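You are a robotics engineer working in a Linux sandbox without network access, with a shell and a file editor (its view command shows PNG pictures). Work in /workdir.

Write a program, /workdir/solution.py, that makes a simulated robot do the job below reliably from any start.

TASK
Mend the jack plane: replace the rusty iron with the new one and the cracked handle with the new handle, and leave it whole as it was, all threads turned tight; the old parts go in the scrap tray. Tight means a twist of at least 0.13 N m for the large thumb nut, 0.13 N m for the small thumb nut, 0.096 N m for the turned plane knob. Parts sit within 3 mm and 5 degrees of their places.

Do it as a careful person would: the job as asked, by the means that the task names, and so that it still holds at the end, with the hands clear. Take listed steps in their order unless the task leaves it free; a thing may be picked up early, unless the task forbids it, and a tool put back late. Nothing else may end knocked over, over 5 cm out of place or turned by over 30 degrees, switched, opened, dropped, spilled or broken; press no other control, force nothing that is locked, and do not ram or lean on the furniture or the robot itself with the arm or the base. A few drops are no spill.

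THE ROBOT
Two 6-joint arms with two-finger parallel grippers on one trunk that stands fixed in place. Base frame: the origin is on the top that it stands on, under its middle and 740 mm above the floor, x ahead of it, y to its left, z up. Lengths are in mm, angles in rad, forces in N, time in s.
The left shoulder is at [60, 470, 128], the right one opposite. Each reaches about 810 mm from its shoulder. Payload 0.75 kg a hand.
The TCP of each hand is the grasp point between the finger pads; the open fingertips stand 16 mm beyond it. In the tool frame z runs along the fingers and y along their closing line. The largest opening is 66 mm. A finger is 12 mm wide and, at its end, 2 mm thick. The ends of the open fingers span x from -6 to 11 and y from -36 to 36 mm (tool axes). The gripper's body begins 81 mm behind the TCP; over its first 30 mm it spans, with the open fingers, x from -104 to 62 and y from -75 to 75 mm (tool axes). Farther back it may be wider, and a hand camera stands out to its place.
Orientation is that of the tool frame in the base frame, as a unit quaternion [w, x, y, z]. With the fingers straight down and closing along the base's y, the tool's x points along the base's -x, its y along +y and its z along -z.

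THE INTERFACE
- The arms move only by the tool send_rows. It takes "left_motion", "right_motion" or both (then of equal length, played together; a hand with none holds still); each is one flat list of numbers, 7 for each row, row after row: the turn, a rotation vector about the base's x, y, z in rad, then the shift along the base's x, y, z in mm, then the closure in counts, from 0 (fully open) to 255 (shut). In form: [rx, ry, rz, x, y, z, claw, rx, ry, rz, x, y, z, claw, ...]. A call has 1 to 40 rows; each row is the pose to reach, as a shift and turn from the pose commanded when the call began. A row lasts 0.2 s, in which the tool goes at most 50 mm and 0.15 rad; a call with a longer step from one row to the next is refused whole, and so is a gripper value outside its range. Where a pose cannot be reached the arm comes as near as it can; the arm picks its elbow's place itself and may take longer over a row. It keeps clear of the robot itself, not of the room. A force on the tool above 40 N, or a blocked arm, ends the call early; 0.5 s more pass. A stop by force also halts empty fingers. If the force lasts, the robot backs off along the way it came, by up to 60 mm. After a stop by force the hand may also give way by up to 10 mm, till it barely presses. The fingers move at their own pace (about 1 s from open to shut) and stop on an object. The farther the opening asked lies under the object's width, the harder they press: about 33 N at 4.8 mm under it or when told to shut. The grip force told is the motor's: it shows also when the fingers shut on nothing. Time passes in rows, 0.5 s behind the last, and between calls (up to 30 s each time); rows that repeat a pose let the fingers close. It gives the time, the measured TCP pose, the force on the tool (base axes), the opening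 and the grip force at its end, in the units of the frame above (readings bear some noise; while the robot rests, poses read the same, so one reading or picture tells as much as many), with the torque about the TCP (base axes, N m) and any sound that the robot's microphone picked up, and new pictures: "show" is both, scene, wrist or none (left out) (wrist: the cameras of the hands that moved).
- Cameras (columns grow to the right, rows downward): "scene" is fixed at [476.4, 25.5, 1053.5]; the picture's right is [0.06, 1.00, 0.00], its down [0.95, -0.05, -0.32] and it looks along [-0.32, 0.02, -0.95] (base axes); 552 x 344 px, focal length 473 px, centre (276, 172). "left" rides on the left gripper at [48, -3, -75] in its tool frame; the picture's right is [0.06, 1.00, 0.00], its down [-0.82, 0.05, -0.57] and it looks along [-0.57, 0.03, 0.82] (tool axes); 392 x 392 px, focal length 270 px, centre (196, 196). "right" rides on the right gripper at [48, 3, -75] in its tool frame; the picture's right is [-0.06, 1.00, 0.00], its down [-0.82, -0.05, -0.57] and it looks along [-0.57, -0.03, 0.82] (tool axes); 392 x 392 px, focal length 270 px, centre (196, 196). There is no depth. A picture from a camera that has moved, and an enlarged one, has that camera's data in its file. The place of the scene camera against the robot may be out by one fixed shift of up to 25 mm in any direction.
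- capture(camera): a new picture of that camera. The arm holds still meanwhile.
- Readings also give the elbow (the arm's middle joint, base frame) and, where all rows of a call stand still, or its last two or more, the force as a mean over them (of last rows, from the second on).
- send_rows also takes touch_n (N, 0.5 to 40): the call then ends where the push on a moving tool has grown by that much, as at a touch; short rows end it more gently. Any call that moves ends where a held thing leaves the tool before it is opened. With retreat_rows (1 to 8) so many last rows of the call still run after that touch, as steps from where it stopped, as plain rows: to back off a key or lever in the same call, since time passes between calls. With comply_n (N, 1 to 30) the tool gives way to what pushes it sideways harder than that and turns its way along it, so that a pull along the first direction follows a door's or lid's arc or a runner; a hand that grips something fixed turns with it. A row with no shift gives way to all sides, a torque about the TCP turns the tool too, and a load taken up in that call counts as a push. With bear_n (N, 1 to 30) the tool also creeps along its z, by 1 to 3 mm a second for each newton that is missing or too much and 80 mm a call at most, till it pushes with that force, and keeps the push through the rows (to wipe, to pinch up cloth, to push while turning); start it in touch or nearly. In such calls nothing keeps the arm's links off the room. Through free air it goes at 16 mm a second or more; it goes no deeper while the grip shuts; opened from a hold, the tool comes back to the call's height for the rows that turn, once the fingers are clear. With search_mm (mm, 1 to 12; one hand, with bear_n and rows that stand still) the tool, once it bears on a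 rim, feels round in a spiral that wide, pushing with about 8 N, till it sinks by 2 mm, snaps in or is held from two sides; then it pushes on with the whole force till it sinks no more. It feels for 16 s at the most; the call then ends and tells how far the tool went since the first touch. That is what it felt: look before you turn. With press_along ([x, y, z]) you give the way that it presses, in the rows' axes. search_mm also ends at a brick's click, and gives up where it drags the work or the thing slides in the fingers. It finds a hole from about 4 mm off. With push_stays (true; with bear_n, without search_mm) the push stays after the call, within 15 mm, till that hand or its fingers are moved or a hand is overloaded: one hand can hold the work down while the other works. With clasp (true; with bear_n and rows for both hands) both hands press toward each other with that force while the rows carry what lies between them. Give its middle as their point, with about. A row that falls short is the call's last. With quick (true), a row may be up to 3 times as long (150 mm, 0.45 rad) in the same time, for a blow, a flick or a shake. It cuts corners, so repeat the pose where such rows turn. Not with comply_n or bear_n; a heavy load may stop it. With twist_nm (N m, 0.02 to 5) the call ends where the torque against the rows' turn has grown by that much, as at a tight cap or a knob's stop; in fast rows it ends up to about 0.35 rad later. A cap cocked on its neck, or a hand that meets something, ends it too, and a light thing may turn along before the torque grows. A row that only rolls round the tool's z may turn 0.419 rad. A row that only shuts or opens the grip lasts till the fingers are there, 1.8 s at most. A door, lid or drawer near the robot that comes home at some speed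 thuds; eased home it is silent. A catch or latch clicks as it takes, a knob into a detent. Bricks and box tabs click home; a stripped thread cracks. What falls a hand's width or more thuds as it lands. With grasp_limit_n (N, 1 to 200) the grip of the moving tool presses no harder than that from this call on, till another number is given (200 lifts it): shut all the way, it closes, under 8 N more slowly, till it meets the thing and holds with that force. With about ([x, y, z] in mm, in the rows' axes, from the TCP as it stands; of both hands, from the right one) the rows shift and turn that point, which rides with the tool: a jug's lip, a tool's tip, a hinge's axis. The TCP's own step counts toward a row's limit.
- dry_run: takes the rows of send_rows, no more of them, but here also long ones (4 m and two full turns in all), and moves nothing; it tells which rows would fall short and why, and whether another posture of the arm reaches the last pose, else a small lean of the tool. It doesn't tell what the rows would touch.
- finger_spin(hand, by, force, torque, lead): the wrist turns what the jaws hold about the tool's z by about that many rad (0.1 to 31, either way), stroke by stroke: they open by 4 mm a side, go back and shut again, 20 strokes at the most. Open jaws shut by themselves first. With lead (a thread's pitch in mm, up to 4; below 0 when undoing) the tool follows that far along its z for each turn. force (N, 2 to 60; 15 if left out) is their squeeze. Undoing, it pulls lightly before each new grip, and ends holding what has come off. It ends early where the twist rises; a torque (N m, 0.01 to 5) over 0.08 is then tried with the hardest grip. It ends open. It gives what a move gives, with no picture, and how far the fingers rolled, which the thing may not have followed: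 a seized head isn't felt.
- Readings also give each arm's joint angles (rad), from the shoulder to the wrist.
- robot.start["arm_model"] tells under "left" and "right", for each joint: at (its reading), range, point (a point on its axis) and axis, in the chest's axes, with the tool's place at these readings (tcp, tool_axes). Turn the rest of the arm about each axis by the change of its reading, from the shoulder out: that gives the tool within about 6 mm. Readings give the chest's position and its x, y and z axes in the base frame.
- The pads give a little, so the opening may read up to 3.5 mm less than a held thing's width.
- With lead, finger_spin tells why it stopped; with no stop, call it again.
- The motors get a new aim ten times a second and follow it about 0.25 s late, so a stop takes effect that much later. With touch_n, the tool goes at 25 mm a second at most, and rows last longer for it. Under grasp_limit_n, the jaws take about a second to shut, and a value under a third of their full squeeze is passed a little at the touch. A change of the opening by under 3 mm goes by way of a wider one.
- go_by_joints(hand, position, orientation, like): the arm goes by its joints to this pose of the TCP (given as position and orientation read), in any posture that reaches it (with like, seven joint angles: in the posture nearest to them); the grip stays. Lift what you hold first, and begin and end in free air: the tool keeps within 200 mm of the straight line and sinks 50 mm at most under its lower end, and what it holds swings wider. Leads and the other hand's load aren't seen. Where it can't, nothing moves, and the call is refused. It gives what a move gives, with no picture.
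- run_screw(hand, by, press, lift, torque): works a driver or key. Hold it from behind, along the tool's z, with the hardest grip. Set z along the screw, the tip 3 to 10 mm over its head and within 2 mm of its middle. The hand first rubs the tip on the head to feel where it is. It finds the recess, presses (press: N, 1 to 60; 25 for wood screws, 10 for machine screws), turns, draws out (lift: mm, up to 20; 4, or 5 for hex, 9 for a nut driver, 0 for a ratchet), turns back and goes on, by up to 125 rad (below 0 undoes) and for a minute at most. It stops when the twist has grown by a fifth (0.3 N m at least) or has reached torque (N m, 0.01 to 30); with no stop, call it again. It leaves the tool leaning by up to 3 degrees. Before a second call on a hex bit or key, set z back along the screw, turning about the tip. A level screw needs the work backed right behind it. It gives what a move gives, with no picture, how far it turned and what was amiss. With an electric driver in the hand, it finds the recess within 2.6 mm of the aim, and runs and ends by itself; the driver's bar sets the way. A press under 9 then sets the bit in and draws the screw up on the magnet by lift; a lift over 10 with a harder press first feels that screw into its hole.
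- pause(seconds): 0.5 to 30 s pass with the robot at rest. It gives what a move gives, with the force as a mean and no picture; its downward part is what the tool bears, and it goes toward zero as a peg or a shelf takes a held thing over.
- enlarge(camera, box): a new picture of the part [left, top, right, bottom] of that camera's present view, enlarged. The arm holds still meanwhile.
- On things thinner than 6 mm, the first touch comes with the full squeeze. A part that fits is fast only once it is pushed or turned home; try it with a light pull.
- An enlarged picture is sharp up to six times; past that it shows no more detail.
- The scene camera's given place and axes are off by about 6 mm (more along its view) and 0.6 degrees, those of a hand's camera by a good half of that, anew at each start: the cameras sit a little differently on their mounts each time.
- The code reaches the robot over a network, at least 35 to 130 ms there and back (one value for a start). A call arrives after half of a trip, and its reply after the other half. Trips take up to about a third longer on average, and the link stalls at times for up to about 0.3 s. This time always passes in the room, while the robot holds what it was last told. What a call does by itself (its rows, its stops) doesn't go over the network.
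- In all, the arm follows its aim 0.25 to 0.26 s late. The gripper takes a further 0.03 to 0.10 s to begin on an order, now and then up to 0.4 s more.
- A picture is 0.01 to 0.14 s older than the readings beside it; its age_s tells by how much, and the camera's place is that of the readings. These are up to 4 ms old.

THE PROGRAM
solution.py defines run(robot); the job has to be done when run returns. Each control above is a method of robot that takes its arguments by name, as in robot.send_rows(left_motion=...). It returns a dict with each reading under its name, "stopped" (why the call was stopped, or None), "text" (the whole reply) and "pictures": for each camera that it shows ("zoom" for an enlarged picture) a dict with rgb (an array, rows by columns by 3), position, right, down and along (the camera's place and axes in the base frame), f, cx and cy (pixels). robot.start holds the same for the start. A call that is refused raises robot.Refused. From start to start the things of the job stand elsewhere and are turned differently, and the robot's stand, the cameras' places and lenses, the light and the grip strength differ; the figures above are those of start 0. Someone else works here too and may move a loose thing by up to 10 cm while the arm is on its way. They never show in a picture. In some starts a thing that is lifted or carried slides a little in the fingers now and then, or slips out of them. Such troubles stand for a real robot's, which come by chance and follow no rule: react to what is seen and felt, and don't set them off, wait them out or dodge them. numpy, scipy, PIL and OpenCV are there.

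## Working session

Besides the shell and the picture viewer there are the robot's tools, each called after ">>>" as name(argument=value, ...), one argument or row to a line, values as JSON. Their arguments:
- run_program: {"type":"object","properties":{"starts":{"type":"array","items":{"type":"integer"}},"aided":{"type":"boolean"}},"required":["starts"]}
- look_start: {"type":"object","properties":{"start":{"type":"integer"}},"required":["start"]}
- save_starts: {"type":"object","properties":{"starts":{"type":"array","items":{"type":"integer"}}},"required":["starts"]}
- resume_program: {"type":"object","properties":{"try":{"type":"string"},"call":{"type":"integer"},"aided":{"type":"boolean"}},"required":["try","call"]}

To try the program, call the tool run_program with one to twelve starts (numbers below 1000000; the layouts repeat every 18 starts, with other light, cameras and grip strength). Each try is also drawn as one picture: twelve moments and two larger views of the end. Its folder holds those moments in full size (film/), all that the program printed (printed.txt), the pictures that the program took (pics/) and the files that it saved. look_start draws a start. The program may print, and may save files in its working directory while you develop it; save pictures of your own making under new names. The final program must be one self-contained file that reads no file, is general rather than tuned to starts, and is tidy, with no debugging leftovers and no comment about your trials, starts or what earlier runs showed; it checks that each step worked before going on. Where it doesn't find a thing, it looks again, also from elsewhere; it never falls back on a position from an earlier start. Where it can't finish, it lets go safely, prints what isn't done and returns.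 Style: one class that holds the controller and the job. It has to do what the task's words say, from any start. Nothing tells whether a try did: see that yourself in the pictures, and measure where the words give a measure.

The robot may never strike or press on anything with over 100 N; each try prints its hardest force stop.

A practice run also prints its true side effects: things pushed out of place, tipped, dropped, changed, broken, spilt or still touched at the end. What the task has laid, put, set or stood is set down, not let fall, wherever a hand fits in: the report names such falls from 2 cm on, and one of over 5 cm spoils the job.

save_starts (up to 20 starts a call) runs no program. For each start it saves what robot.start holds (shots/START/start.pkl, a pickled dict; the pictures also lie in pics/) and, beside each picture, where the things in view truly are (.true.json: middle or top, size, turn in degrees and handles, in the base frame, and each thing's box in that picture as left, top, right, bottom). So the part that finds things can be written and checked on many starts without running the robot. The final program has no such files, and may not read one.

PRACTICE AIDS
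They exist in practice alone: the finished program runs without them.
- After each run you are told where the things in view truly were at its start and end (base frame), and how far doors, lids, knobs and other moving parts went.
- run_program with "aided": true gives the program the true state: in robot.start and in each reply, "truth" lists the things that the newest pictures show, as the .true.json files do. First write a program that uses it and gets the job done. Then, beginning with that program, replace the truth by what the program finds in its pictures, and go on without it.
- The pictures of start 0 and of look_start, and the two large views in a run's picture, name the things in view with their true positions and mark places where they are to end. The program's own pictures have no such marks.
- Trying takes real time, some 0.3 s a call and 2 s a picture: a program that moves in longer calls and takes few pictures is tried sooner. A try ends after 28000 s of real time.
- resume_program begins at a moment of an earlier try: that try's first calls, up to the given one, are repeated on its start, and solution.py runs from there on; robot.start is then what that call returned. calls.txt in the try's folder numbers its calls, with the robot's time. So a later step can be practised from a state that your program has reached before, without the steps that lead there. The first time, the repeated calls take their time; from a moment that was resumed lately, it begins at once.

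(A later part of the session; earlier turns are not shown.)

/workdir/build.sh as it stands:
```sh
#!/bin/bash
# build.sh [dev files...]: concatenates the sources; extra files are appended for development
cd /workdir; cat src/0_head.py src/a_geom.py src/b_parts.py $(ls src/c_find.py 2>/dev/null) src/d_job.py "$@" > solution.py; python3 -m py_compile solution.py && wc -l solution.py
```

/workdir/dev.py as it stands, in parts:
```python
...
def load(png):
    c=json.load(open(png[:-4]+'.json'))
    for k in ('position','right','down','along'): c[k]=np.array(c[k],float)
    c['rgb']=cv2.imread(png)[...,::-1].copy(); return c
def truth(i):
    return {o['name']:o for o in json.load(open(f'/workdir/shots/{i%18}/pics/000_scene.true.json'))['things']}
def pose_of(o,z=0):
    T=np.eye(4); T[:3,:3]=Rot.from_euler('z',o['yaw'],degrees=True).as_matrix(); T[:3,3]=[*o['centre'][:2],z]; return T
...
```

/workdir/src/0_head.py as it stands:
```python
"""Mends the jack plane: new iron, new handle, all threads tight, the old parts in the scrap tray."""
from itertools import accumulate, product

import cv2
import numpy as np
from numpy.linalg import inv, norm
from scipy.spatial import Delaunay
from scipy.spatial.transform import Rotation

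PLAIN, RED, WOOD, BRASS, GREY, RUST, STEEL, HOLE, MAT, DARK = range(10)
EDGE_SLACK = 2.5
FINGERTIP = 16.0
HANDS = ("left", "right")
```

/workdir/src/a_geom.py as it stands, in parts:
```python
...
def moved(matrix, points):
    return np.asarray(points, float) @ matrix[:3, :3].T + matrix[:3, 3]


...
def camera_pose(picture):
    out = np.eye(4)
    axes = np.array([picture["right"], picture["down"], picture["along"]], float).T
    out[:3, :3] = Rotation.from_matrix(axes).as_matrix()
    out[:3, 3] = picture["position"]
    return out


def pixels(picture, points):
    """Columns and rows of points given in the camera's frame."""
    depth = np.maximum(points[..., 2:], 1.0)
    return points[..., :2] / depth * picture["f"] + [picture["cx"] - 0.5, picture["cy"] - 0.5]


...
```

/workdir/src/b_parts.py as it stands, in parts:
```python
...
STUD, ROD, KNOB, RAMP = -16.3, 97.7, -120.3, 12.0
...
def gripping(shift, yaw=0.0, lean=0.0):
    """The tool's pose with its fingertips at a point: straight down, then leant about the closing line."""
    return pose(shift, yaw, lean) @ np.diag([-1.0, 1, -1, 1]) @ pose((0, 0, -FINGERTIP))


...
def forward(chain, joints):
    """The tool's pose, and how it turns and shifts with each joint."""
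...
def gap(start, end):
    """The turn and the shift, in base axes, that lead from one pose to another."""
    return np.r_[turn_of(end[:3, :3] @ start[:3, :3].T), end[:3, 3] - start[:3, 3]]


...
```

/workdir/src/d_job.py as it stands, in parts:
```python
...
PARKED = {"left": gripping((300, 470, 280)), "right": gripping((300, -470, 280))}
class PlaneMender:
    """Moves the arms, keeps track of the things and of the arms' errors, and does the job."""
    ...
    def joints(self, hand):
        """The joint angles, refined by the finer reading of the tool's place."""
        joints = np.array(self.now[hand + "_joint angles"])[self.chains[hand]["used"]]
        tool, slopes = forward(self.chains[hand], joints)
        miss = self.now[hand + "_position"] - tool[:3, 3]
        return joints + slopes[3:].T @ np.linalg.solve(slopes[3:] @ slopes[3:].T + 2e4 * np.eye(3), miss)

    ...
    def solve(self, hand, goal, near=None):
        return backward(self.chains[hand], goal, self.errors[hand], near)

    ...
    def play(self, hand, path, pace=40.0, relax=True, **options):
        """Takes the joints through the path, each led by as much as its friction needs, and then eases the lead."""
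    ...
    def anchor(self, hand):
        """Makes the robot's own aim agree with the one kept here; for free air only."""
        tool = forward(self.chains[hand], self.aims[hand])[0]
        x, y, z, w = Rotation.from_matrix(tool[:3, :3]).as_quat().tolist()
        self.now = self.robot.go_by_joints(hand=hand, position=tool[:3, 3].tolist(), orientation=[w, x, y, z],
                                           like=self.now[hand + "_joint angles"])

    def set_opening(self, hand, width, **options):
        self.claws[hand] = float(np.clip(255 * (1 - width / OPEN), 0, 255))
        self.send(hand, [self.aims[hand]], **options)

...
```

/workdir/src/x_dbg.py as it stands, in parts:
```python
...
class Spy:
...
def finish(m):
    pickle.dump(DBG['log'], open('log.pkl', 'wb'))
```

```bash
cd /workdir && cat src/d_job.py src/x_dbg.py src/x_exp4.py
```

```text
# --------------------------------------------------------------------------- the job
ARM_SPREAD = np.r_[[0.014] * 3, [0.05] * 3, [0.01] * 6, [0.005] * 3, [1.5] * 6]
ARM_DRIFT = np.r_[[0.002] * 3, [0.004] * 3, np.zeros(15)]
STILL = np.array([0.6, 0.6, 0.8, 1.2, 1.2, 4]) / 1000
OPEN = 66.0
PARKED = {"left": gripping((300, 470, 280)), "right": gripping((300, -470, 280))}


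class PlaneMender:
    """Moves the arms, keeps track of the things and of the arms' errors, and does the job."""

    def __init__(self, robot):
        self.robot, self.now = robot, robot.start
        self.chains = {hand: chain_of(robot.start["arm_model"][hand], robot.start["chest position"])
                       for hand in HANDS}
        self.aims = {hand: self.joints(hand) for hand in HANDS}
        self.leads = {hand: np.zeros((2, 6)) for hand in HANDS}
        self.claws = dict.fromkeys(HANDS, 0.0)
        self.mounts = {hand: inv(forward(self.chains[hand], self.joints(hand))[0])
                       @ camera_pose(robot.start["pictures"][hand]) for hand in HANDS}
        self.errors = {hand: np.zeros(21) for hand in HANDS}
        self.looked = dict(self.aims)
        self.slots = {name: 42 + 6 * k + np.arange(6) for k, name in enumerate(MESHES)}
        self.slots.update(left=np.arange(21), right=21 + np.arange(21))
        self.spread = np.diag(np.r_[ARM_SPREAD, ARM_SPREAD, np.zeros(6 * len(MESHES))] ** 2)
        self.places = {"stand": pose()}
        self.fitted = {"knob", "rusty iron", "cap", "large nut", "cracked handle", "small nut"}
        self.held = {}

    # ----------------------------------------------------------------------- readings
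    def joints(self, hand):
        """The joint angles, refined by the finer reading of the tool's place."""
        joints = np.array(self.now[hand + "_joint angles"])[self.chains[hand]["used"]]
        tool, slopes = forward(self.chains[hand], joints)
        miss = self.now[hand + "_position"] - tool[:3, 3]
        return joints + slopes[3:].T @ np.linalg.solve(slopes[3:] @ slopes[3:].T + 2e4 * np.eye(3), miss)

    def tool(self, hand, joints=None):
        return bent(self.chains[hand], self.joints(hand) if joints is None else joints, self.errors[hand])[0]

    def opening(self, hand):
        return self.now[hand + "_gripper_width"]

    def force(self, hand):
        return norm(self.now[hand + "_contact_force"])

    def solve(self, hand, goal, near=None):
        return backward(self.chains[hand], goal, self.errors[hand], near)

    def place_of(self, name):
        for hand, (held, grip) in self.held.items():
            if held == name:
                return self.tool(hand) @ grip
        return self.places["plane"] @ PARTS[name]["seat"] if name in self.fitted else self.places[name]

    # ----------------------------------------------------------------------- moving
    def edges(self, hand, joints):
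        """The aims at which the joints come to rest at these angles, on their way down and on their way up."""
        return joints + friction(self.chains[hand], joints) + self.leads[hand]

    def send(self, hand, aims, **options):
        """Sends aims for the joints as rows of the tool; tells whether they ran to their end."""
        for first in range(0, len(aims), 40):
            origin = forward(self.chains[hand], self.aims[hand])[0]
            rows = [np.r_[gap(origin, forward(self.chains[hand], aim)[0]), self.claws[hand]]
                    for aim in aims[first:first + 40]]
            self.now = self.robot.send_rows(**{hand + "_motion": np.ravel(rows).tolist()}, **options)
            self.aims[hand] = aims[first:first + 40][-1]
            if self.now["stopped"]:
                self.aims[hand] = self.joints(hand)
                return False
        return True

    def play(self, hand, path, pace=40.0, relax=True, **options):
        """Takes the joints through the path, each led by as much as its friction needs, and then eases the lead."""
        last, aims = self.joints(hand), [self.aims[hand]]
        for joints in path:
            down, up = self.edges(hand, joints)
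            moving = abs(joints - last) > STILL
            aim = np.where(moving, np.where(joints > last, up, down), aims[-1])
            last = np.where(moving, joints, last)
            sweep = forward(self.chains[hand], (aim + aims[-1]) / 2)[1] @ (aim - aims[-1])
            count = int(np.ceil(max(norm(sweep[3:]) / pace, norm(sweep[:3]) * 340 / pace, 0.5)))
            aims.extend(np.linspace(aims[-1], aim, count + 1)[1:])
        aims += aims[-1:] * 2 + [self.edges(hand, last).mean(axis=0) if relax else aims[-1]]
        return self.send(hand, aims[1:], **options)

    def line(self, hand, start, goal, spacing):
        """The joint angles along the straight way from the start angles to the goal, or None."""
        origin = self.tool(hand, start)
        way, path = gap(origin, goal), [start]
        for share in np.linspace(0, 1, 2 + int(max(norm(way[3:]), 340 * norm(way[:3])) / spacing))[1:]:
            between = nudge(np.r_[share * way[:3], 0, 0, 0]) @ origin
            between[:3, 3] = origin[:3, 3] + share * way[3:]
            path.append(self.solve(hand, between, path[-1]))
            if path[-1] is None or abs(path[-1] - path[-2]).max() > 1:
                return None
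        return path[1:]

    def glide(self, hand, goal, pace=15.0, **options):
        path = self.line(hand, self.joints(hand), goal, 0.8 * pace)
        if path is None:
            raise RuntimeError(f"the {hand} arm cannot reach its goal")
        return self.play(hand, path, pace, **options)

    def settle(self, hand, goal, tolerance=0.6, depth=FINGERTIP, tries=7):
        """Trims the tool's pose in free air with the fewest joints that will do, and learns their friction.

        The tolerance holds sideways for a point at that depth along the fingers. Tells whether it was met."""
        scale = 1 / np.r_[np.radians([0.9, 0.9, 1.0]), 1, 1, 2.5] / tolerance
        point = pose((0, 0, depth))
        for attempt in range(tries + 1):
            joints, tool = self.joints(hand), self.tool(hand)
            miss = scale * gap(tool @ point, goal @ point)
            if max(norm(miss[:3]), norm(miss[3:5]), abs(miss[5])) < 1:
                return True
            if attempt == tries or self.force(hand) > 15:
                return False
            slopes = forward(self.chains[hand], joints)[1]
            slopes[3:] += np.cross(slopes[:3].T, depth * tool[:3, 2]).T
            step = quietest_step(slopes * scale[:, None], miss)
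            if not self.play(hand, [joints + step], 25):
                raise RuntimeError(f"the {hand} arm was stopped: {self.now['stopped']}")
            short = np.clip(joints + step - self.joints(hand), -0.006, 0.006)
            self.leads[hand] = np.clip(self.leads[hand] + 0.5 * short * [step < -STILL, step > STILL], -0.02, 0.02)

    def anchor(self, hand):
        """Makes the robot's own aim agree with the one kept here; for free air only."""
        tool = forward(self.chains[hand], self.aims[hand])[0]
        x, y, z, w = Rotation.from_matrix(tool[:3, :3]).as_quat().tolist()
        self.now = self.robot.go_by_joints(hand=hand, position=tool[:3, 3].tolist(), orientation=[w, x, y, z],
                                           like=self.now[hand + "_joint angles"])

    def set_opening(self, hand, width, **options):
        self.claws[hand] = float(np.clip(255 * (1 - width / OPEN), 0, 255))
        self.send(hand, [self.aims[hand]], **options)

    # ----------------------------------------------------------------------- keeping clear
    def obstacles(self, without=()):
        names = [name for name in (*self.places, *self.fitted) if name not in without]
        return np.concatenate([moved(self.place_of(name), SKINS[name]["points"]) for name in names])

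    def clearance(self, tool, opening, points, load=None):
        """The room that the hand and its load have among the points and over the bench."""
        points = moved(inv(tool), points[norm(points - tool[:3, 3] + 70 * tool[:3, 2], axis=1) < 240])
        fingers, body = hand_gaps(points, opening)
        corners = np.array(list(product((-104, 76), (-75, 75), (-81,))) + [(0, 0, FINGERTIP)])
        room = min(fingers, body - 4, moved(tool, corners)[:, 2].min())
        if load is not None:
            shape = SKINS[load[0]]["points"]
            room = min(room, box_gap(moved(inv(load[1]), points), shape.min(axis=0), shape.max(axis=0)),
                       moved(tool @ load[1], shape)[:, 2].min())
        return room

    def travel(self, hand, goal):
        """Brings the tool to the goal by the lowest way that keeps clear of everything."""
        start, end = self.joints(hand), self.solve(hand, goal)
        if end is None:
            raise RuntimeError(f"the {hand} arm cannot reach its goal")
        points, load = self.obstacles(), self.held.get(hand)

        def room(joints):
            return self.clearance(self.tool(hand, joints), self.opening(hand), points, load)

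        def raised(joints, height):
            tool = self.tool(hand, joints)
            for rise in np.linspace(max(height - tool[2, 3], 0), 0, 5):
                way = self.line(hand, joints, pose((0, 0, rise)) @ tool, 30) if rise > 5 else []
                if way is not None:
                    return [joints] + way

        wanted, ways = min(25, room(start) - 2, room(end) - 2), []
        for height, out in product((0, 150, 190, 230, 270), (0, 50, 100, -50)):
            up, down = raised(start, height), raised(end, height)[::-1]
            middle = (up[-1] + down[0]) / 2
            via = pose((out, 0, 0)) @ self.tool(hand, middle)
            via[2, 3] = max(via[2, 3], height)
            middle = self.solve(hand, via, middle)
            if middle is not None and abs(2 * middle - up[-1] - down[0]).max() < 2:
                count = 2 + int(abs(up[-1] - down[0]).max() / 0.16)
                across = [*np.linspace(up[-1], middle, count)[1:], *np.linspace(middle, down[0], count)[1:]]
                ways.append((min(map(room, up + across + down)), up[1:], across, down[1:]))
                if ways[-1][0] >= wanted:
                    break
        least, up, across, down = max(ways, key=lambda way: way[0], default=(-99, [], [], []))
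        if least < min(wanted, 6):
            raise RuntimeError(f"the {hand} arm has no clear way")
        self.leads[hand] *= 0.8
        if not self.play(hand, up + up[-1:] + across + down, 30 if load else 40):
            raise RuntimeError(f"the {hand} arm was stopped on its way: {self.now['stopped']}")

    # ----------------------------------------------------------------------- seeing
    def photo(self, hand):
        self.send(hand, [self.aims[hand]], show="wrist")
        return self.now["pictures"][hand]

    def calibrate(self, hand):
        """Finds the hand camera's true seat from the outlines of the fingers; tells whether that worked."""
        shots = []
        for width in (20, 42, OPEN):
            self.set_opening(hand, width)
            shots.append((self.photo(hand), self.opening(hand)))
        mount, share = fit_mount(shots, self.mounts[hand])
        if share > 0.8:
            self.mounts[hand] = mount
        return share > 0.8

    def assume(self, name, place, degrees, mm):
        """Starts afresh with a loose thing at a place, unsure by so much about its own axes."""
        slots = self.slots[name]
        self.places[name] = place
        self.spread[slots, :] = self.spread[:, slots] = 0
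        self.spread[slots, slots] = np.r_[np.radians(degrees) * np.ones(3), mm * np.ones(3)] ** 2

    def whole(self, name):
        if name != "plane":
            return MESHES[name]
        return joined(MESHES[name], *[placed(MESHES[part], PARTS[part]["seat"]) for part in self.fitted])

    def cover(self, hand, with_load=True):
        """What rides on the hand and hides things from its camera, in the camera's frame."""
        meshes = [finger_mesh(self.opening(hand))]
        if with_load and hand in self.held:
            meshes.append(placed(MESHES[self.held[hand][0]], self.held[hand][1]))
        return placed(joined(*meshes), inv(self.mounts[hand]))

    def confirm(self, hand, name, picture, starts=1):
        """Fits a thing near its known place in a hand's picture and corrects it and the arm; tells if it is there."""
        joints, slots = self.joints(hand), np.r_[self.slots[hand], self.slots[name]]
        drift = ARM_DRIFT ** 2 * min(1, 0.02 + abs(joints - self.looked[hand]).max())
        self.spread[self.slots[hand], self.slots[hand]] += drift
        self.looked[hand] = joints

        def view_with(step):
            tool = bent(self.chains[hand], joints, self.errors[hand] + step[:21])[0]
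            return inv(tool @ self.mounts[hand]) @ self.places[name] @ nudge(step[21:])

        centre = view_with(np.zeros(27))
        slopes = np.transpose([step_of(inv(centre) @ view_with(step)) for step in np.eye(27) * 1e-4]) / 1e-4
        spread = slopes @ self.spread[np.ix_(slots, slots)] @ slopes.T + camera_spread(centre, 0.06, 0.2)
        view, share, left = best_fit(picture, self.whole(name), centre, spread, self.cover(hand), starts)
        if share < 0.55:
            return False
        gain = self.spread[:, slots] @ slopes.T @ inv(spread)
        step = gain @ step_of(inv(centre) @ view)
        self.spread -= gain @ (spread - left) @ gain.T
        for side in HANDS:
            self.errors[side] = self.errors[side] + step[self.slots[side]]
        for thing in self.places:
            self.places[thing] = self.places[thing] @ nudge(step[self.slots[thing]])
        return True

    def park(self, hand):
        self.travel(hand, PARKED[hand])

    def begin(self):
        for hand in HANDS:
            self.play(hand, np.linspace(self.joints(hand), self.solve(hand, PARKED[hand]), 8)[1:])
            self.anchor(hand)
            for yaw in (0, 50, -50, 100):
                if yaw:
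                    self.travel(hand, PARKED[hand] @ pose(yaw=yaw))
                if self.calibrate(hand):
                    break
            else:
                raise RuntimeError(f"the {hand} camera does not make out the fingers")


def run(robot):
    PlaneMender(robot).mend()


# ---- development only
import pickle, time, traceback
np.set_printoptions(suppress=True, linewidth=200, precision=2)
DBG = {"n": 0, "log": [], "m": None, "tag": ""}
def ddraw(c, mesh, view, cover, tag, s=2):
    im = cv2.resize(np.ascontiguousarray(c['rgb']), None, fx=s, fy=s, interpolation=cv2.INTER_CUBIC)
    for u, v in (outline(c, mesh, view, cover, 3, 3000)['places'] + .5) * s - .5:
        cv2.circle(im, (int(u * 16), int(v * 16)), 12, (0, 255, 255), -1, cv2.LINE_AA, 4)
    cv2.putText(im, tag, (5, 18), 0, .6, (255, 255, 0), 2)
    cv2.imwrite(f"o{DBG['n']:03d}.jpg", im[..., ::-1]); DBG['n'] += 1
_best_fit = best_fit
def best_fit(picture, mesh, centre, spread, cover=None, starts=1):
    r = _best_fit(picture, mesh, centre, spread, cover, starts); d = step_of(inv(centre) @ r[0])
    print(f"   fit o{DBG['n']:03d} {DBG['tag']} share {r[1]:.2f} step", np.degrees(d[:3]), d[3:], 'sd', np.degrees(np.sqrt(np.diag(r[2])[:3])), np.sqrt(np.diag(r[2])[3:]))
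    ddraw(picture, mesh, r[0], cover, f"{DBG['n']} {DBG['tag']} {r[1]:.2f}")
    return r
class Spy:
    def __init__(s, robot): s.r = robot; s.start = robot.start; s.Refused = robot.Refused; s.n = 0
    def __getattr__(s, k):
        f = getattr(s.r, k)
        def g(**kw):
            r = f(**kw); s.n += 1
            DBG['log'].append((s.n, k, kw, {a: b for a, b in r.items() if a not in ('pictures', 'truth')}))
            if r.get('stopped') or k in ('finger_spin',): print(f'  [{s.n}]', k, {a: b for a, b in kw.items() if 'motion' not in a}, 'STOP', r.get('stopped'), '|', ' / '.join(l for l in r['text'].split('\n') if not l.startswith(('left_', 'right_', 'chest'))))
            return r
        return g
def wrap(name, show=lambda *a, **k: ''):
    f = getattr(PlaneMender, name)
    def g(self, *a, **k):
        DBG['tag'] = name + ' ' + ' '.join(x for x in a if isinstance(x, str))
        tag = DBG['tag']; n0 = self.robot.n
        r = f(self, *a, **k)
        t = show(self, r, *a, **k)
        if t is not None: print(f"[{n0}-{self.robot.n} t{self.now['time']:.0f}]", tag, t)
        return r
    setattr(PlaneMender, name, g)
def _miss(self, r, hand, goal, *a, **k):
    g = gap(self.tool(hand), goal)
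    return f"at {goal[:3, 3].round(0)} miss {np.degrees(g[:3])} {g[3:]} F {self.now[hand + '_contact_force']} w {self.opening(hand)}"
for _n in ('settle', 'glide', 'travel'): wrap(_n, _miss)
wrap('confirm', lambda *a, **k: None)
def finish(m):
    pickle.dump(DBG['log'], open('log.pkl', 'wb'))
def run(robot):
    m = PlaneMender(Spy(robot))
    try: exp(m, robot)
    except Exception: print(traceback.format_exc())
    finish(m); print('\n' * 2000)
def tru(m, *names):
    return ' '.join(f"{t['name'][:5]} {t['centre']} {t['yaw']} {t['tilt']}" for t in m.now.get('truth', []) if any(n in t['name'] for n in names))
def exp(m, robot):
    tr = {t['name']: t for t in robot.start['truth']}
    t = tr['jack plane']; P0 = pose((*t['centre'][:2], 0), t['yaw'])
    m.assume('plane', P0, (0.1, 0.1, 1), (2, 2, 0.2))
    m.begin()
    h = 'left'
    for k, (x, y, z, yaw) in enumerate(((130, 0, 200, 180), (40, -70, 170, 110), (0, 30, 140, 220))):
        m.travel(h, P0 @ gripping((x, y, z), yaw))
        m.confirm(h, 'plane', m.photo(h), 20 if k == 0 else 1)
    name = {87: 'large nut', 111: 'small nut', 73: 'knob'}[t['yaw']]; W = PARTS[name]['width'] + 10
    Z = 32 if name == 'knob' else 3; key = 'knob' if name == 'knob' else name.split()[0]
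    def at(z, yaw=None):
        P = m.place_of(name)
        return P @ gripping((0, 0, z), heading(inv(P) @ m.tool(h)) + 180 if yaw is None else yaw)
    m.set_opening(h, W)
    m.travel(h, at(Z + 47, 90)); m.confirm(h, 'plane', m.photo(h))
    m.glide(h, at(Z + 22, 90)); m.confirm(h, 'plane', m.photo(h))
    m.glide(h, at(Z, 90), 8); m.settle(h, at(Z, 90), 0.6); m.confirm(h, 'plane', m.photo(h))
    def roll(a, n, hold=2, **kw):
        aims = [m.aims[h] + np.r_[0, 0, 0, 0, 0, a * (k + 1) / n] for k in range(n)]
        return m.send(h, aims + aims[-1:] * hold, **kw)
    def st(tag): print('>>', tag, 'j5', m.joints(h)[5].round(3), 'lag', (m.aims[h][5] - m.joints(h)[5]).round(3), 'w', m.opening(h), 'G', m.now[h + '_grasp_force'], 'F', m.now[h + '_contact_force'], 'Tz', m.now[h + '_torque'][2], 'rel', (inv(m.place_of(name)) @ m.tool(h))[:3, 3], tru(m, 'jack', key), [k + str(m.now[k]) for k in m.now if 'sound' in k or 'hear' in k])
    def look():
        m.spread[m.slots['plane'], m.slots['plane']] += np.r_[0, 0, 0.004, 0.7, 0.7, 0] ** 2
        return m.confirm(h, 'plane', m.photo(h))
    def pull():
        T0, a0 = m.tool(h), m.aims[h]
        m.glide(h, pose((0, 0, 7)) @ T0, 8, relax=False); rise = m.tool(h)[2, 3] - T0[2, 3]; print('>> pull', rise.round(2), m.now[h + '_contact_force'])
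        if rise < 4: m.send(h, [a0] * 2)
        return rise > 4
    A = 4.0
    if name != 'knob':
        for k in range(20):
            m.settle(h, at(Z + A / 6.28 * k), 0.8)
            m.set_opening(h, 0); roll(A, 11, show='wrist'); st(f'stroke {k}')
            if k > 4 and pull(): break
            m.set_opening(h, W); roll(-A, 11); look()
        top = (inv(m.place_of(name)) @ m.tool(h))[2, 3] - 16 - 7
        m.glide(h, at(top + 25), 8); m.fitted.discard(name); m.fitted.add(name); m.photo(h); st('lifted')
        m.settle(h, at(top + 25)); look(); m.glide(h, at(top + 4), 8); m.settle(h, at(top + 4), 0.4); m.photo(h); st('above')
        m.glide(h, at(top - 5), 5, relax=False, show='wrist'); st('pressed')
        roll(-A, 14, show='wrist'); st('first')
        m.send(h, [m.edges(h, m.joints(h)).mean(0)] * 2)
        if pull(): return
        for k in range(1, 22):
            m.set_opening(h, W); roll(A, 11); look()
            m.settle(h, at(max(Z, top - A / 6.28 * k)), 0.8)
            m.set_opening(h, 0, grasp_limit_n=10); ok = roll(-A, 14, show='wrist', twist_nm=0.1); st(f'on {k}')
            if not ok or abs(m.aims[h][5] - m.joints(h)[5]) > 0.02: break
    else: roll(A, 11)
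    m.set_opening(h, W, grasp_limit_n=200); roll(1.5 - m.aims[h][5], 12); look(); m.settle(h, at(Z), 0.6)
    m.set_opening(h, 0)
    for k in range(22):
        roll(-0.1, 1, show='wrist'); st(f'tight {k}')
    m.set_opening(h, W); m.photo(h); st('open')
```

```bash
cd /workdir && cat dev.py lib.py mont.py && python3 -c "
import json
print(json.dumps(json.load(open('shots/0/pics/000_scene.true.json')))[:3500])
"; ls shots/0 shots/0/pics runs/ runs/015_start10 | head -80; cat src/x_exp2.py | head -50
```

```text
import json, numpy as np, cv2, glob, pickle
from scipy.spatial.transform import Rotation as Rot
np.set_printoptions(suppress=True,linewidth=200,precision=2)
def load(png):
    c=json.load(open(png[:-4]+'.json'))
    for k in ('position','right','down','along'): c[k]=np.array(c[k],float)
    c['rgb']=cv2.imread(png)[...,::-1].copy(); return c
def truth(i):
    return {o['name']:o for o in json.load(open(f'/workdir/shots/{i%18}/pics/000_scene.true.json'))['things']}
def pose_of(o,z=0):
    T=np.eye(4); T[:3,:3]=Rot.from_euler('z',o['yaw'],degrees=True).as_matrix(); T[:3,3]=[*o['centre'][:2],z]; return T
def camT(c):
    T=np.eye(4); T[:3,:3]=Rot.from_matrix(np.array([c['right'],c['down'],c['along']]).T).as_matrix(); T[:3,3]=c['position']; return T
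def proj(c,M,P):
    Q=np.asarray(P,float)@M[:3,:3].T+M[:3,3]
    return np.stack([c['cx']+c['f']*Q[...,0]/Q[...,2]-.5,c['cy']+c['f']*Q[...,1]/Q[...,2]-.5],-1)
def rectify(c,M,axis,val,ar,br,s=6,grid=10):
    a=np.arange(ar[0],ar[1],1/s); b=np.arange(br[1],br[0],-1/s); A,B=np.meshgrid(a,b); V=np.full_like(A,val)
    P=np.stack({'y':(A,V,B),'z':(A,B,V),'x':(V,A,B)}[axis],-1); uv=proj(c,M,P).astype(np.float32)
    im=cv2.remap(c['rgb'],uv[...,0],uv[...,1],cv2.INTER_CUBIC)
    for x in range(int(np.ceil(ar[0]/grid))*grid,ar[1],grid):
        for y in range(int(np.ceil(br[0]/grid))*grid,br[1],grid):
            cv2.drawMarker(im,(int((x-ar[0])*s),int((br[1]-y)*s)),(0,255,255),cv2.MARKER_CROSS,5)
        cv2.putText(im,str(x),(int((x-ar[0])*s)-8,10),0,.35,(255,255,0))
    for y in range(int(np.ceil(br[0]/grid))*grid,br[1],grid): cv2.putText(im,str(y),(0,int((br[1]-y)*s)+4),0,.35,(255,255,0))
    return im
def sheet(path,ims,n):
    w=max(i.shape[1] for i in ims); rows=[]
    for k in range(0,len(ims),n):
        r=ims[k:k+n]; h=max(i.shape[0] for i in r); row=np.zeros((h,w*n,3),np.uint8)
        for j,i in enumerate(r): row[:i.shape[0],j*w:j*w+i.shape[1]]=i
        rows.append(row)
    cv2.imwrite(path,np.vstack(rows)[...,::-1])
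for _f in ('0_head','a_geom','b_parts','c_find'):
    import os
    if os.path.exists(f'/workdir/src/{_f}.py'): exec(open(f'/workdir/src/{_f}.py').read())
from dev import *
def draw(c,mesh,view,cover=None,s=2,im=None,col=(0,255,255)):
    if im is None: im=cv2.resize(c['rgb'],None,fx=s,fy=s,interpolation=cv2.INTER_CUBIC)
    for u,v in (outline(c,mesh,view,cover,3,3000)['places']+.5)*s-.5: cv2.circle(im,(int(u*16),int(v*16)),12,col,-1,cv2.LINE_AA,4)
    return im
import sys, numpy as np
from PIL import Image
out=sys.argv[1]; n=int(sys.argv[2]); fs=sys.argv[3:]
ims=[Image.open(f).convert('RGB') for f in fs]
w=max(i.width for i in ims); h=max(i.height for i in ims)
M=Image.new('RGB',(w*n,h*((len(ims)+n-1)//n)))
for k,i in enumerate(ims): M.paste(i,((k%n)*w,(k//n)*h))
M.save(out)
{"time_s": 0.0, "things": [{"name": "jack plane", "centre": [164.0, -20.0, 54.0], "size": [300.0, 56.0, 108.0], "yaw": 113.0, "tilt": 0, "foot_top_z": [0.0, 108.0], "box": [185, 145, 314, 219]}, {"name": "new iron", "centre": [243.0, 322.0, 14.0], "size": [120.0, 47.0, 4.0], "yaw": 75.0, "tilt": 0, "foot_top_z": [12.0, 16.0], "box": [375, 192, 431, 222]}, {"name": "lever cap", "centre": [173.0, -41.0, 26.0], "size": [73.0, 44.0, 34.0], "yaw": 113.0, "tilt": 0, "foot_top_z": [9.0, 43.0], "box": [223, 166, 259, 198]}, {"name": "new handle", "centre": [53.0, 199.0, 47.0], "size": [80.0, 24.0, 94.0], "yaw": -3.0, "tilt": 0, "foot_top_z": [0.0, 94.0], "box": [335, 108, 352, 148]}, {"name": "turned plane knob", "centre": [212.0, -130.0, 32.0], "size": [40.0, 40.0, 51.0], "yaw": 113.0, "tilt": 0, "foot_top_z": [6.0, 57.0], "box": [190, 189, 209, 208]}, {"name": "large thumb nut", "centre": [171.0, -35.0, 50.0], "size": [30.0, 30.0, 14.0], "yaw": 113.0, "tilt": 0, "foot_top_z": [43.0, 57.0], "box": [236, 170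, 250, 184]}, {"name": "small thumb nut", "centre": [126.0, 70.0, 107.0], "size": [22.0, 22.0, 14.0], "yaw": 113.0, "tilt": 0, "foot_top_z": [100.0, 114.0], "box": [285, 141, 295, 152]}, {"name": "rusty iron", "centre": [171.0, -35.0, 16.0], "size": [120.0, 47.0, 4.0], "yaw": 113.0, "tilt": 12, "foot_top_z": [1.0, 30.0], "box": [216, 161, 271, 201]}, {"name": "cracked handle", "centre": [126.0, 70.0, 53.0], "size": [80.0, 24.0, 94.0], "yaw": 113.0, "tilt": 0, "foot_top_z": [6.0, 100.0], "box": [271, 139, 306, 174]}, {"name": "scrap", "top": [210.0, -280.0, 4.0], "size": [164.0, 214.0], "yaw": 90.0}, {"name": "scrap tray", "centre": [210.0, -280.0, 14.0], "size": [170.0, 220.0, 28.0], "yaw": 90.0, "tilt": 0, "foot_top_z": [0.0, 28.0], "box": [91, 154, 174, 253]}, {"name": "iron rest", "centre": [214.0, 330.0, 6.0], "size": [78.0, 110.0, 12.0], "yaw": 75.0, "tilt": 0, "foot_top_z": [0.0, 12.0], "box": [383, 169, 424, 222]}]}
runs/:
003_start0
004_start1
004_start12
004_start15
004_start18
004_start19
004_start33
004_start6
005_start0
006_start0
006_start2
009_start10
009_start2
010_start10
011_start10
012_start10
013_start10
013_start2
014_start10
014_start2
015_start10
015_start2
015_start4

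runs/015_start10:
calls.txt
film
film.png
log.pkl
o000.jpg
o001.jpg
o002.jpg
o003.jpg
o004.jpg
o005.jpg
o006.jpg
o007.jpg
o008.jpg
o009.jpg
o010.jpg
o011.jpg
o012.jpg
o013.jpg
o014.jpg
o015.jpg
pics
printed.txt
solution.py

shots/0:
pics
start.pkl

shots/0/pics:
000_left.json
000_left.png
000_left.true.json
000_right.json
000_right.png
000_right.true.json
000_scene.json
000_scene.png
000_scene.true.json
def run(robot):
    m = PlaneMender(Spy(robot))
    try: exp(m, robot)
    except Exception: print(traceback.format_exc())
    finish(m)
def tru(m, *names):
    return ' '.join(f"{t['name']} {t['centre']} {t['yaw']} {t['tilt']}" for t in m.now.get('truth', []) if any(n in t['name'] for n in names))
def exp(m, robot):
    tr = {t['name']: t for t in robot.start['truth']}
    t = tr['jack plane']; P0 = pose((*t['centre'][:2], 0), t['yaw'])
    m.assume('plane', P0, (0.1, 0.1, 1), (2, 2, 0.2))
    m.begin()
    h = 'left'
    for k, (x, y, z, yaw) in enumerate(((130, 0, 200, 180), (40, -70, 170, 110), (0, 30, 140, 220))):
        m.travel(h, P0 @ gripping((x, y, z), yaw))
        m.confirm(h, 'plane', m.photo(h), 20 if k == 0 else 1)
    name = 'large nut' if t['yaw'] < 100 else 'small nut'; W = PARTS[name]['width'] + 10
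    def at(z, yaw=180): return m.place_of(name) @ gripping((0, 0, z), yaw)
    m.set_opening(h, W)
    m.travel(h, at(50, 90)); m.confirm(h, 'plane', m.photo(h))
    m.glide(h, at(22, 90)); m.confirm(h, 'plane', m.photo(h))
    m.glide(h, at(3, 90), 8); m.settle(h, at(3, 90), 0.5); m.confirm(h, 'plane', m.photo(h))
    def roll(a, n, **kw):
        aims = [m.aims[h] + np.r_[0, 0, 0, 0, 0, a * (k + 1) / n] for k in range(n)]
        m.send(h, aims, **kw)
    def st(tag): print('>>', tag, 'j5', m.joints(h)[5].round(3), 'aim', m.aims[h][5].round(3), 'w', m.opening(h), 'G', m.now[h + '_grasp_force'], 'F', m.now[h + '_contact_force'], m.now[h + '_torque'], 'rel', (inv(m.place_of(name)) @ m.tool(h))[:3, 3], tru(m, 'jack', name.split()[0]), m.now.get('sound', ''))
    roll(np.pi, 8); m.confirm(h, 'plane', m.photo(h)); st('free fwd')
    roll(-np.pi, 8); m.confirm(h, 'plane', m.photo(h)); st('free back')
    print(m.errors[h] * 1000)
    for k in range(9):
        m.settle(h, at(3 + 0.5 * k, 90), 0.5)
        m.set_opening(h, 0); st('shut')
        if k == 0:
            for i in range(8): roll(0.06, 1, show='wrist'); st('step')
            roll(np.pi - 0.48, 8, show='wrist')
        else: roll(np.pi, 10, show='wrist')
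        st(f'stroke {k}')
        m.set_opening(h, W)
        roll(-np.pi, 8); ok = m.confirm(h, 'plane', m.photo(h)); st('back')
        if not ok: break
```

```bash
cd /workdir && python3 mont.py /tmp/m.png 4 $(for i in 0 1 2 3 4 5 6 7 8 9 10 11 12 13 14 15; do echo shots/$i/pics/000_scene.png; done)
```

```text
(no output)
```

View /tmp/m.png

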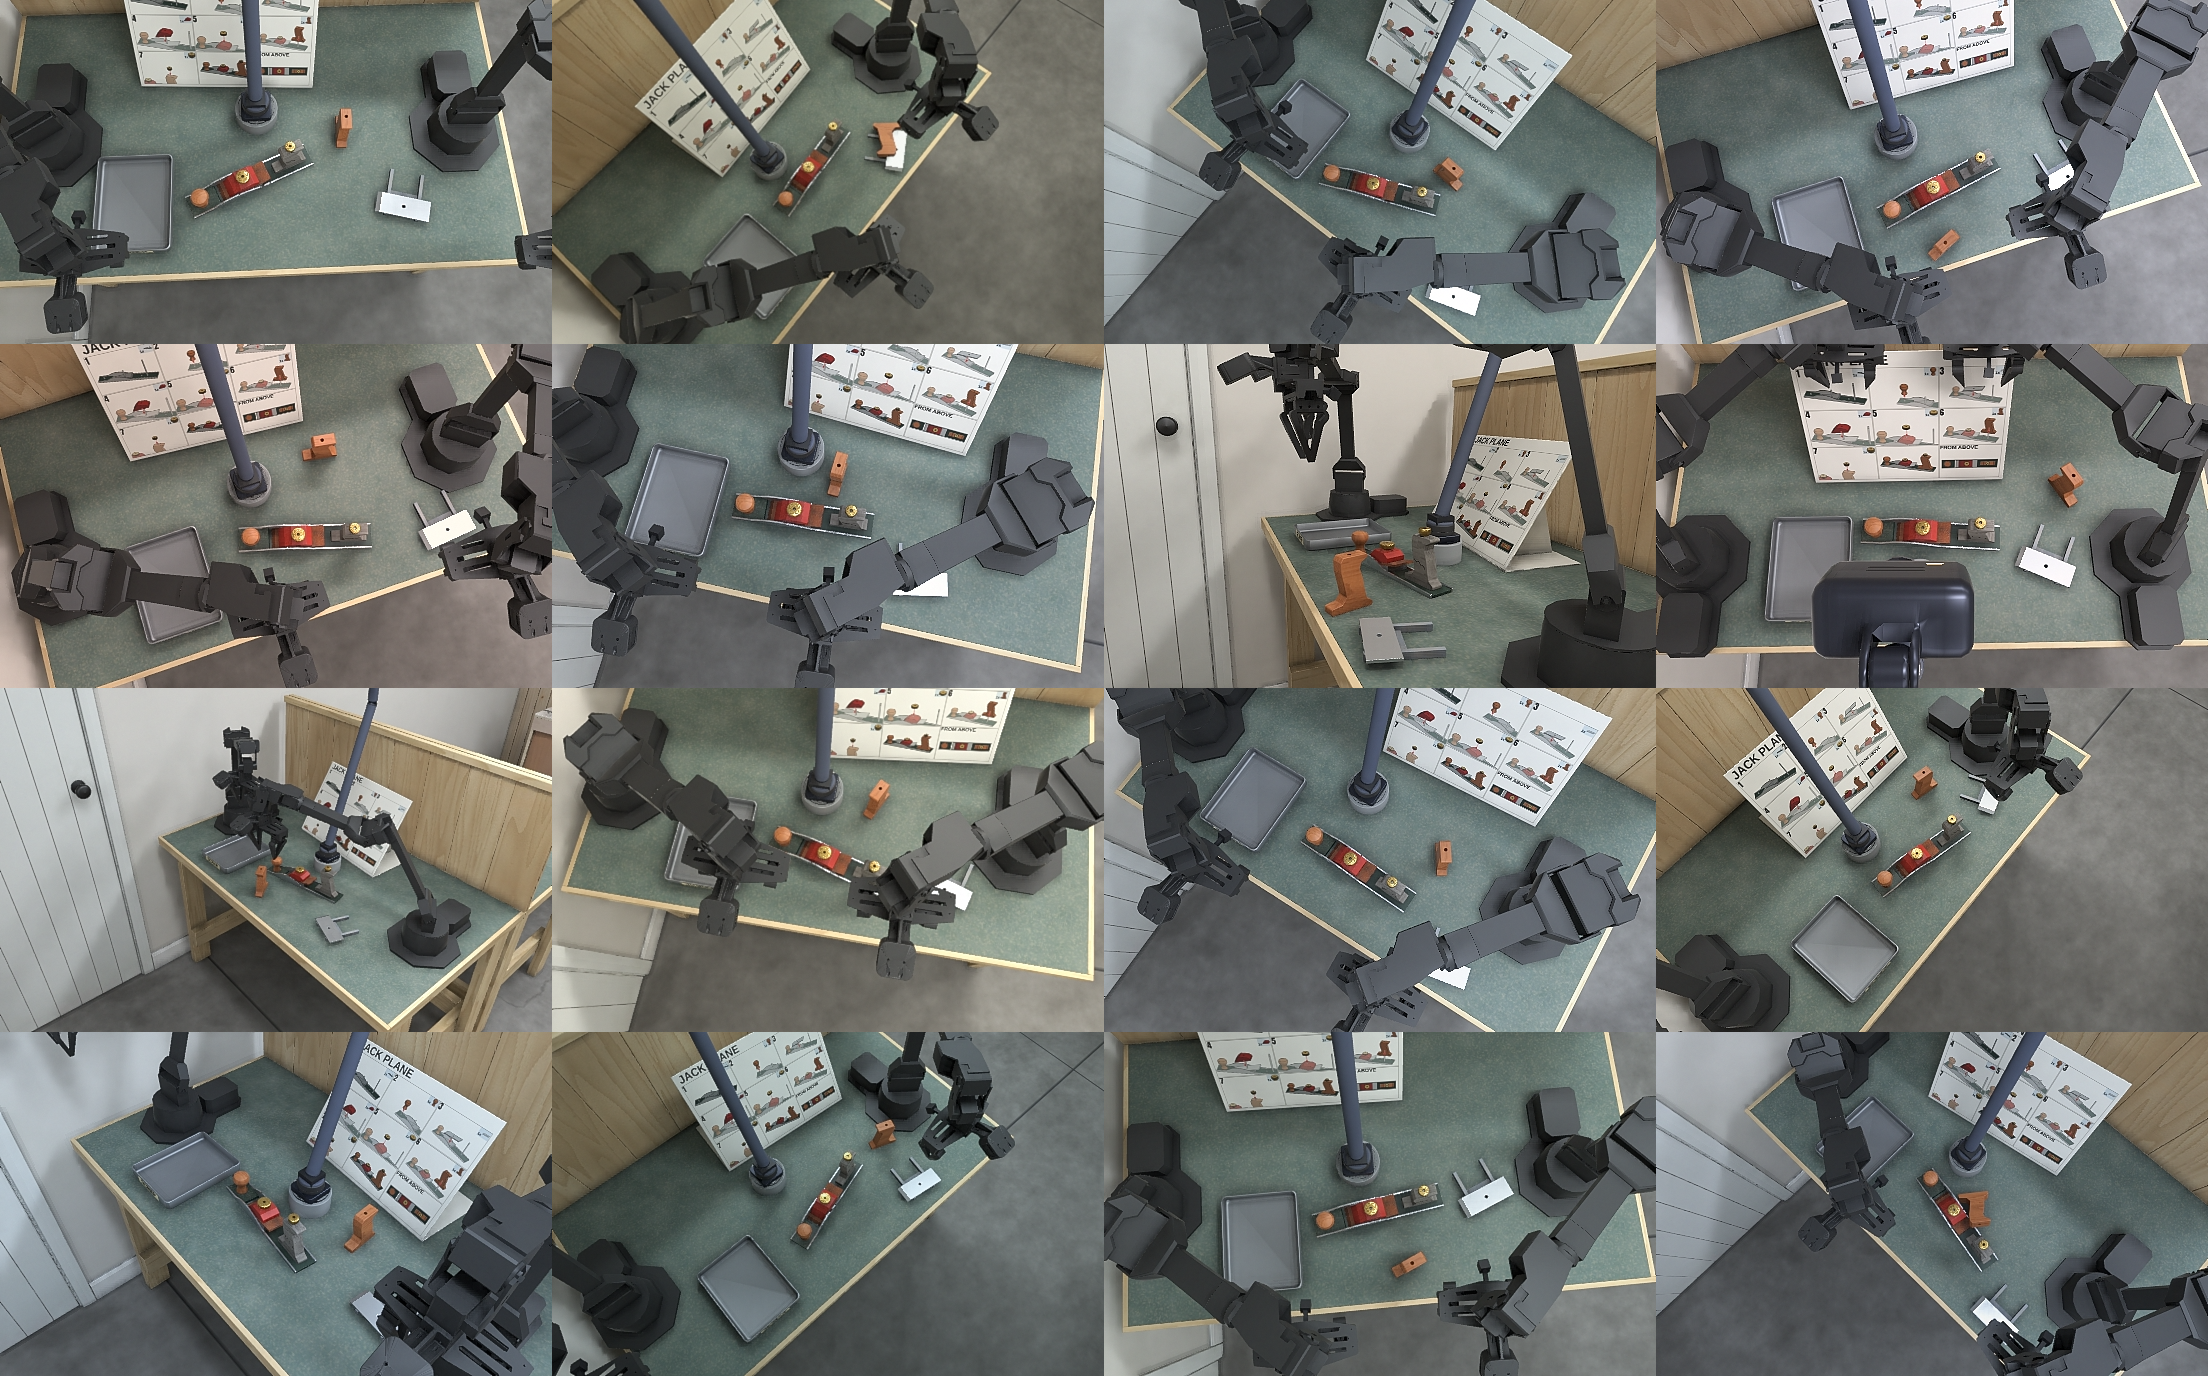

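```bash
cd /workdir && cat > /tmp/a.py <<'E'
from lib import *
for i in range(18):
    t=truth(i); P=pose_of(t['jack plane'])
    s=lambda x:moved(P,[x,0,0])[:2].round(0)
    g=lambda n:(t[n]['centre'][:2],t[n].get('yaw'),t[n].get('tilt')) if n in t else None
    print(i,'knob',s(KNOB),'stud',s(STUD),'rod',s(ROD),'yaw',t['jack plane']['yaw'],'iron',g('new iron'),'handle',g('new handle'),'tray',g('scrap tray'))
E
PYTHONPATH=. python3 /tmp/a.py
cat > src/x_exp5.py <<'E'
def exp(m, robot):
    h = 'left'
    for hand in HANDS:
        m.play(hand, np.linspace(m.joints(hand), m.solve(hand, PARKED[hand]), 8)[1:]); m.anchor(hand)
    for z in (45, 100):
      for yaw in range(0, 360, 20):
        j = m.solve(h, gripping((220, 30, 200), yaw))
        if j is None: print(yaw, 'no'); continue
        m.play(h, np.linspace(m.joints(h), j, 12)[1:])
        origin = forward(m.chains[h], m.aims[h])[0]
        xs = np.arange(200, 20, -5)
        rows = [np.r_[gap(origin, gripping((x, 0, z), yaw)), 100] for x in xs]
        r = robot.dry_run(left_motion=np.ravel(rows).tolist())
        print(z, yaw, r['text'][:330].replace('\n', ' / '))
    m.play(h, np.linspace(m.joints(h), m.solve(h, gripping((250, 30, 200), 90)), 12)[1:])
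    for yaw in (90, 135, 180, 45):
        m.play(h, np.linspace(m.joints(h), m.solve(h, gripping((220, 100, 150), yaw)), 12)[1:]); m.set_opening(h, 40)
        c = robot.capture(camera='scene')['pictures']['scene']
        u, v = pixels(c, moved(inv(camera_pose(c)), [220, 100, 260]))
        robot.enlarge(camera='scene', box=[int(u - 75), int(v - 75), int(u + 75), int(v + 75)])
E
./build.sh src/x_dbg.py src/x_exp5.py
```

```text
843 solution.pyTraceback (most recent call last):
  File "/tmp/a.py", line 1, in <module>
    from lib import *
  File "/workdir/lib.py", line 3, in <module>
    if os.path.exists(f'/workdir/src/{_f}.py'): exec(open(f'/workdir/src/{_f}.py').read())
                                                ~~~~^^^^^^^^^^^^^^^^^^^^^^^^^^^^^^^^^^^^^^
  File "<string>", line 4, in <module>
ModuleNotFoundError: No module named 'cv2'
```

>>> run_program(
  starts=[6],
  aided=true,
)

```text
start 6: the program crashed; ended at 0 s after 0 calls; force stops 0; side effects: none; picture: runs/016_start6/film.png
truly, at the start (base frame, mm): jack plane middle [133.0, 35.0, 54.0], turned 104.0 degrees; new iron middle [266.0, 297.0, 14.0], turned 75.0 degrees; lever cap middle [138.0, 13.0, 26.0], turned 104.0 degrees; new handle middle [269.0, 170.0, 47.0], turned -165.0 degrees; turned plane knob middle [161.0, -82.0, 32.0], turned 104.0 degrees; large thumb nut middle [137.0, 19.0, 50.0], turned 104.0 degrees; small thumb nut middle [110.0, 130.0, 107.0], turned 104.0 degrees; rusty iron middle [137.0, 18.0, 16.0], turned 104.0 degrees; cracked handle middle [110.0, 130.0, 53.0], turned 104.0 degrees; iron rest middle [237.0, 305.0, 6.0], turned 75.0 degrees; scrap tray middle [160.0, -230.0, 14.0], turned 90.0 degrees
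truly, at the end (base frame, mm): jack plane middle [133.0, 35.0, 54.0], turned 104.0 degrees; new iron middle [266.0, 297.0, 14.0], turned 75.0 degrees; lever cap middle [138.0, 13.0, 26.0], turned 104.0 degrees; new handle middle [269.0, 170.0, 47.0], turned -165.0 degrees; turned plane knob middle [161.0, -82.0, 32.0], turned 104.0 degrees; large thumb nut middle [137.0, 19.0, 50.0], turned 104.0 degrees; small thumb nut middle [110.0, 130.0, 107.0], turned 104.0 degrees; rusty iron middle [137.0, 18.0, 16.0], turned 104.0 degrees; cracked handle middle [110.0, 130.0, 53.0], turned 104.0 degrees; iron rest middle [237.0, 305.0, 6.0], turned 75.0 degrees; scrap tray middle [160.0, -230.0, 14.0], turned 90.0 degrees
Traceback (most recent call last):
  File "solution.py", line 778, in run
    PlaneMender(robot).mend()
    ^^^^^^^^^^^^^^^^^^^^^^^
AttributeError: 'PlaneMender' object has no attribute 'mend'. Did you mean: 'send'?
```

```bash
cd /workdir && echo $PYTHONPATH; cat >> src/x_dbg.py <<'E'
def run(robot):
    m = PlaneMender(Spy(robot))
    try: exp(m, robot)
    except Exception: print(traceback.format_exc())
    finish(m); print('\n' * 2000)
E
cp /tmp/a.py t_a.py; python3 t_a.py; ./build.sh src/x_dbg.py src/x_exp5.py
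```

```text
0 knob [ 211. -131.] stud [170. -35.] rod [126.  70.] yaw 113.0 iron ([243.0, 322.0], 75.0, 0) handle ([53.0, 199.0], -3.0, 0) tray ([210.0, -280.0], 90.0, 0)
1 knob [113. -54.] stud [104.  50.] rod [ 94. 163.] yaw 95.0 iron ([254.0, 254.0], 120.0, 0) handle ([218.0, 258.0], -143.0, 89) tray ([160.0, -230.0], 90.0, 0)
2 knob [204. -84.] stud [167.  13.] rod [126. 119.] yaw 111.0 iron ([262.0, 318.0], 107.0, 0) handle ([33.0, 146.0], -96.0, 0) tray ([160.0, -230.0], 90.0, 0)
3 knob [166. -58.] stud [148.  44.] rod [128. 156.] yaw 100.0 iron ([213.0, 352.0], 101.0, 0) handle ([274.0, 29.0], 114.0, 0) tray ([160.0, -230.0], 90.0, 0)
4 knob [119. -34.] stud [149.  65.] rod [183. 174.] yaw 73.0 iron ([241.0, 388.0], 96.0, 0) handle ([-23.0, 178.0], 81.0, 0) tray ([160.0, -230.0], 90.0, 0)
5 knob [144. -85.] stud [137.  19.] rod [129. 132.] yaw 94.0 iron ([227.0, 298.0], 101.0, 0) handle ([39.0, 89.0], 176.0, 0) tray ([160.0, -230.0], 90.0, 0)
6 knob [162. -82.] stud [137.  19.] rod [109. 130.] yaw 104.0 iron ([266.0, 297.0], 75.0, 0) handle ([269.0, 170.0], -165.0, 0) tray ([160.0, -230.0], 90.0, 0)
7 knob [119.  97.] stud [112.  -7.] rod [ 104. -120.] yaw -94.0 iron ([36.0, -264.0], -114.0, 0) handle ([208.0, -319.0], 31.0, 0) tray ([40.0, 230.0], -90.0, 0)
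8 knob [ 160. -100.] stud [138.   2.] rod [115. 114.] yaw 102.0 iron ([242.0, 252.0], 69.0, 0) handle ([275.0, -43.0], 35.0, 0) tray ([210.0, -280.0], 90.0, 0)
9 knob [130. -68.] stud [157.  32.] rod [186. 142.] yaw 75.0 iron ([186.0, 310.0], 72.0, 0) handle ([3.0, 132.0], -26.0, 0) tray ([160.0, -230.0], 90.0, 0)
10 knob [163. -44.] stud [168.  60.] rod [174. 174.] yaw 87.0 iron ([267.0, 362.0], 101.0, 0) handle ([48.0, 234.0], 34.0, 0) tray ([160.0, -230.0], 90.0, 0)
11 knob [125. -39.] stud [147.  63.] rod [170. 175.] yaw 78.0 iron ([183.0, 350.0], 108.0, 0) handle ([20.0, 242.0], -101.0, 0) tray ([160.0, -230.0], 90.0, 0)
12 knob [  97. -136.] stud [112. -33.] rod [128.  80.] yaw 82.0 iron ([115.0, 311.0], 84.0, 0) handle ([-5.0, 156.0], -178.0, 0) tray ([160.0, -280.0], 90.0, 0)
13 knob [199. -32.] stud [169.  67.] rod [135. 176.] yaw 107.0 iron ([301.0, 309.0], 82.0, 0) handle ([127.0, 333.0], -109.0, 0) tray ([210.0, -230.0], 90.0, 0)
14 knob [128. -83.] stud [112.  20.] rod [ 94. 132.] yaw 99.0 iron ([103.0, 286.0], 112.0, 0) handle ([240.0, 95.0], 114.0, 0) tray ([160.0, -230.0], 90.0, 0)
15 knob [114. -26.] stud [136.  76.] rod [159. 188.] yaw 78.0 iron ([262.0, 336.0], 89.0, 0) handle ([91.0, 114.0], 141.0, 66) tray ([160.0, -230.0], 90.0, 0)
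16 knob [ 213. -126.] stud [200. -23.] rod [186.  90.] yaw 97.0 iron ([209.0, 346.0], 106.0, 0) handle ([58.0, 128.0], -160.0, 0) tray ([210.0, -280.0], 90.0, 0)
17 knob [139. -94.] stud [162.   7.] rod [188. 118.] yaw 77.0 iron ([184.0, 303.0], 64.0, 0) handle ([10.0, 128.0], 116.0, 0) tray ([160.0, -280.0], 90.0, 0)
848 solution.py
```

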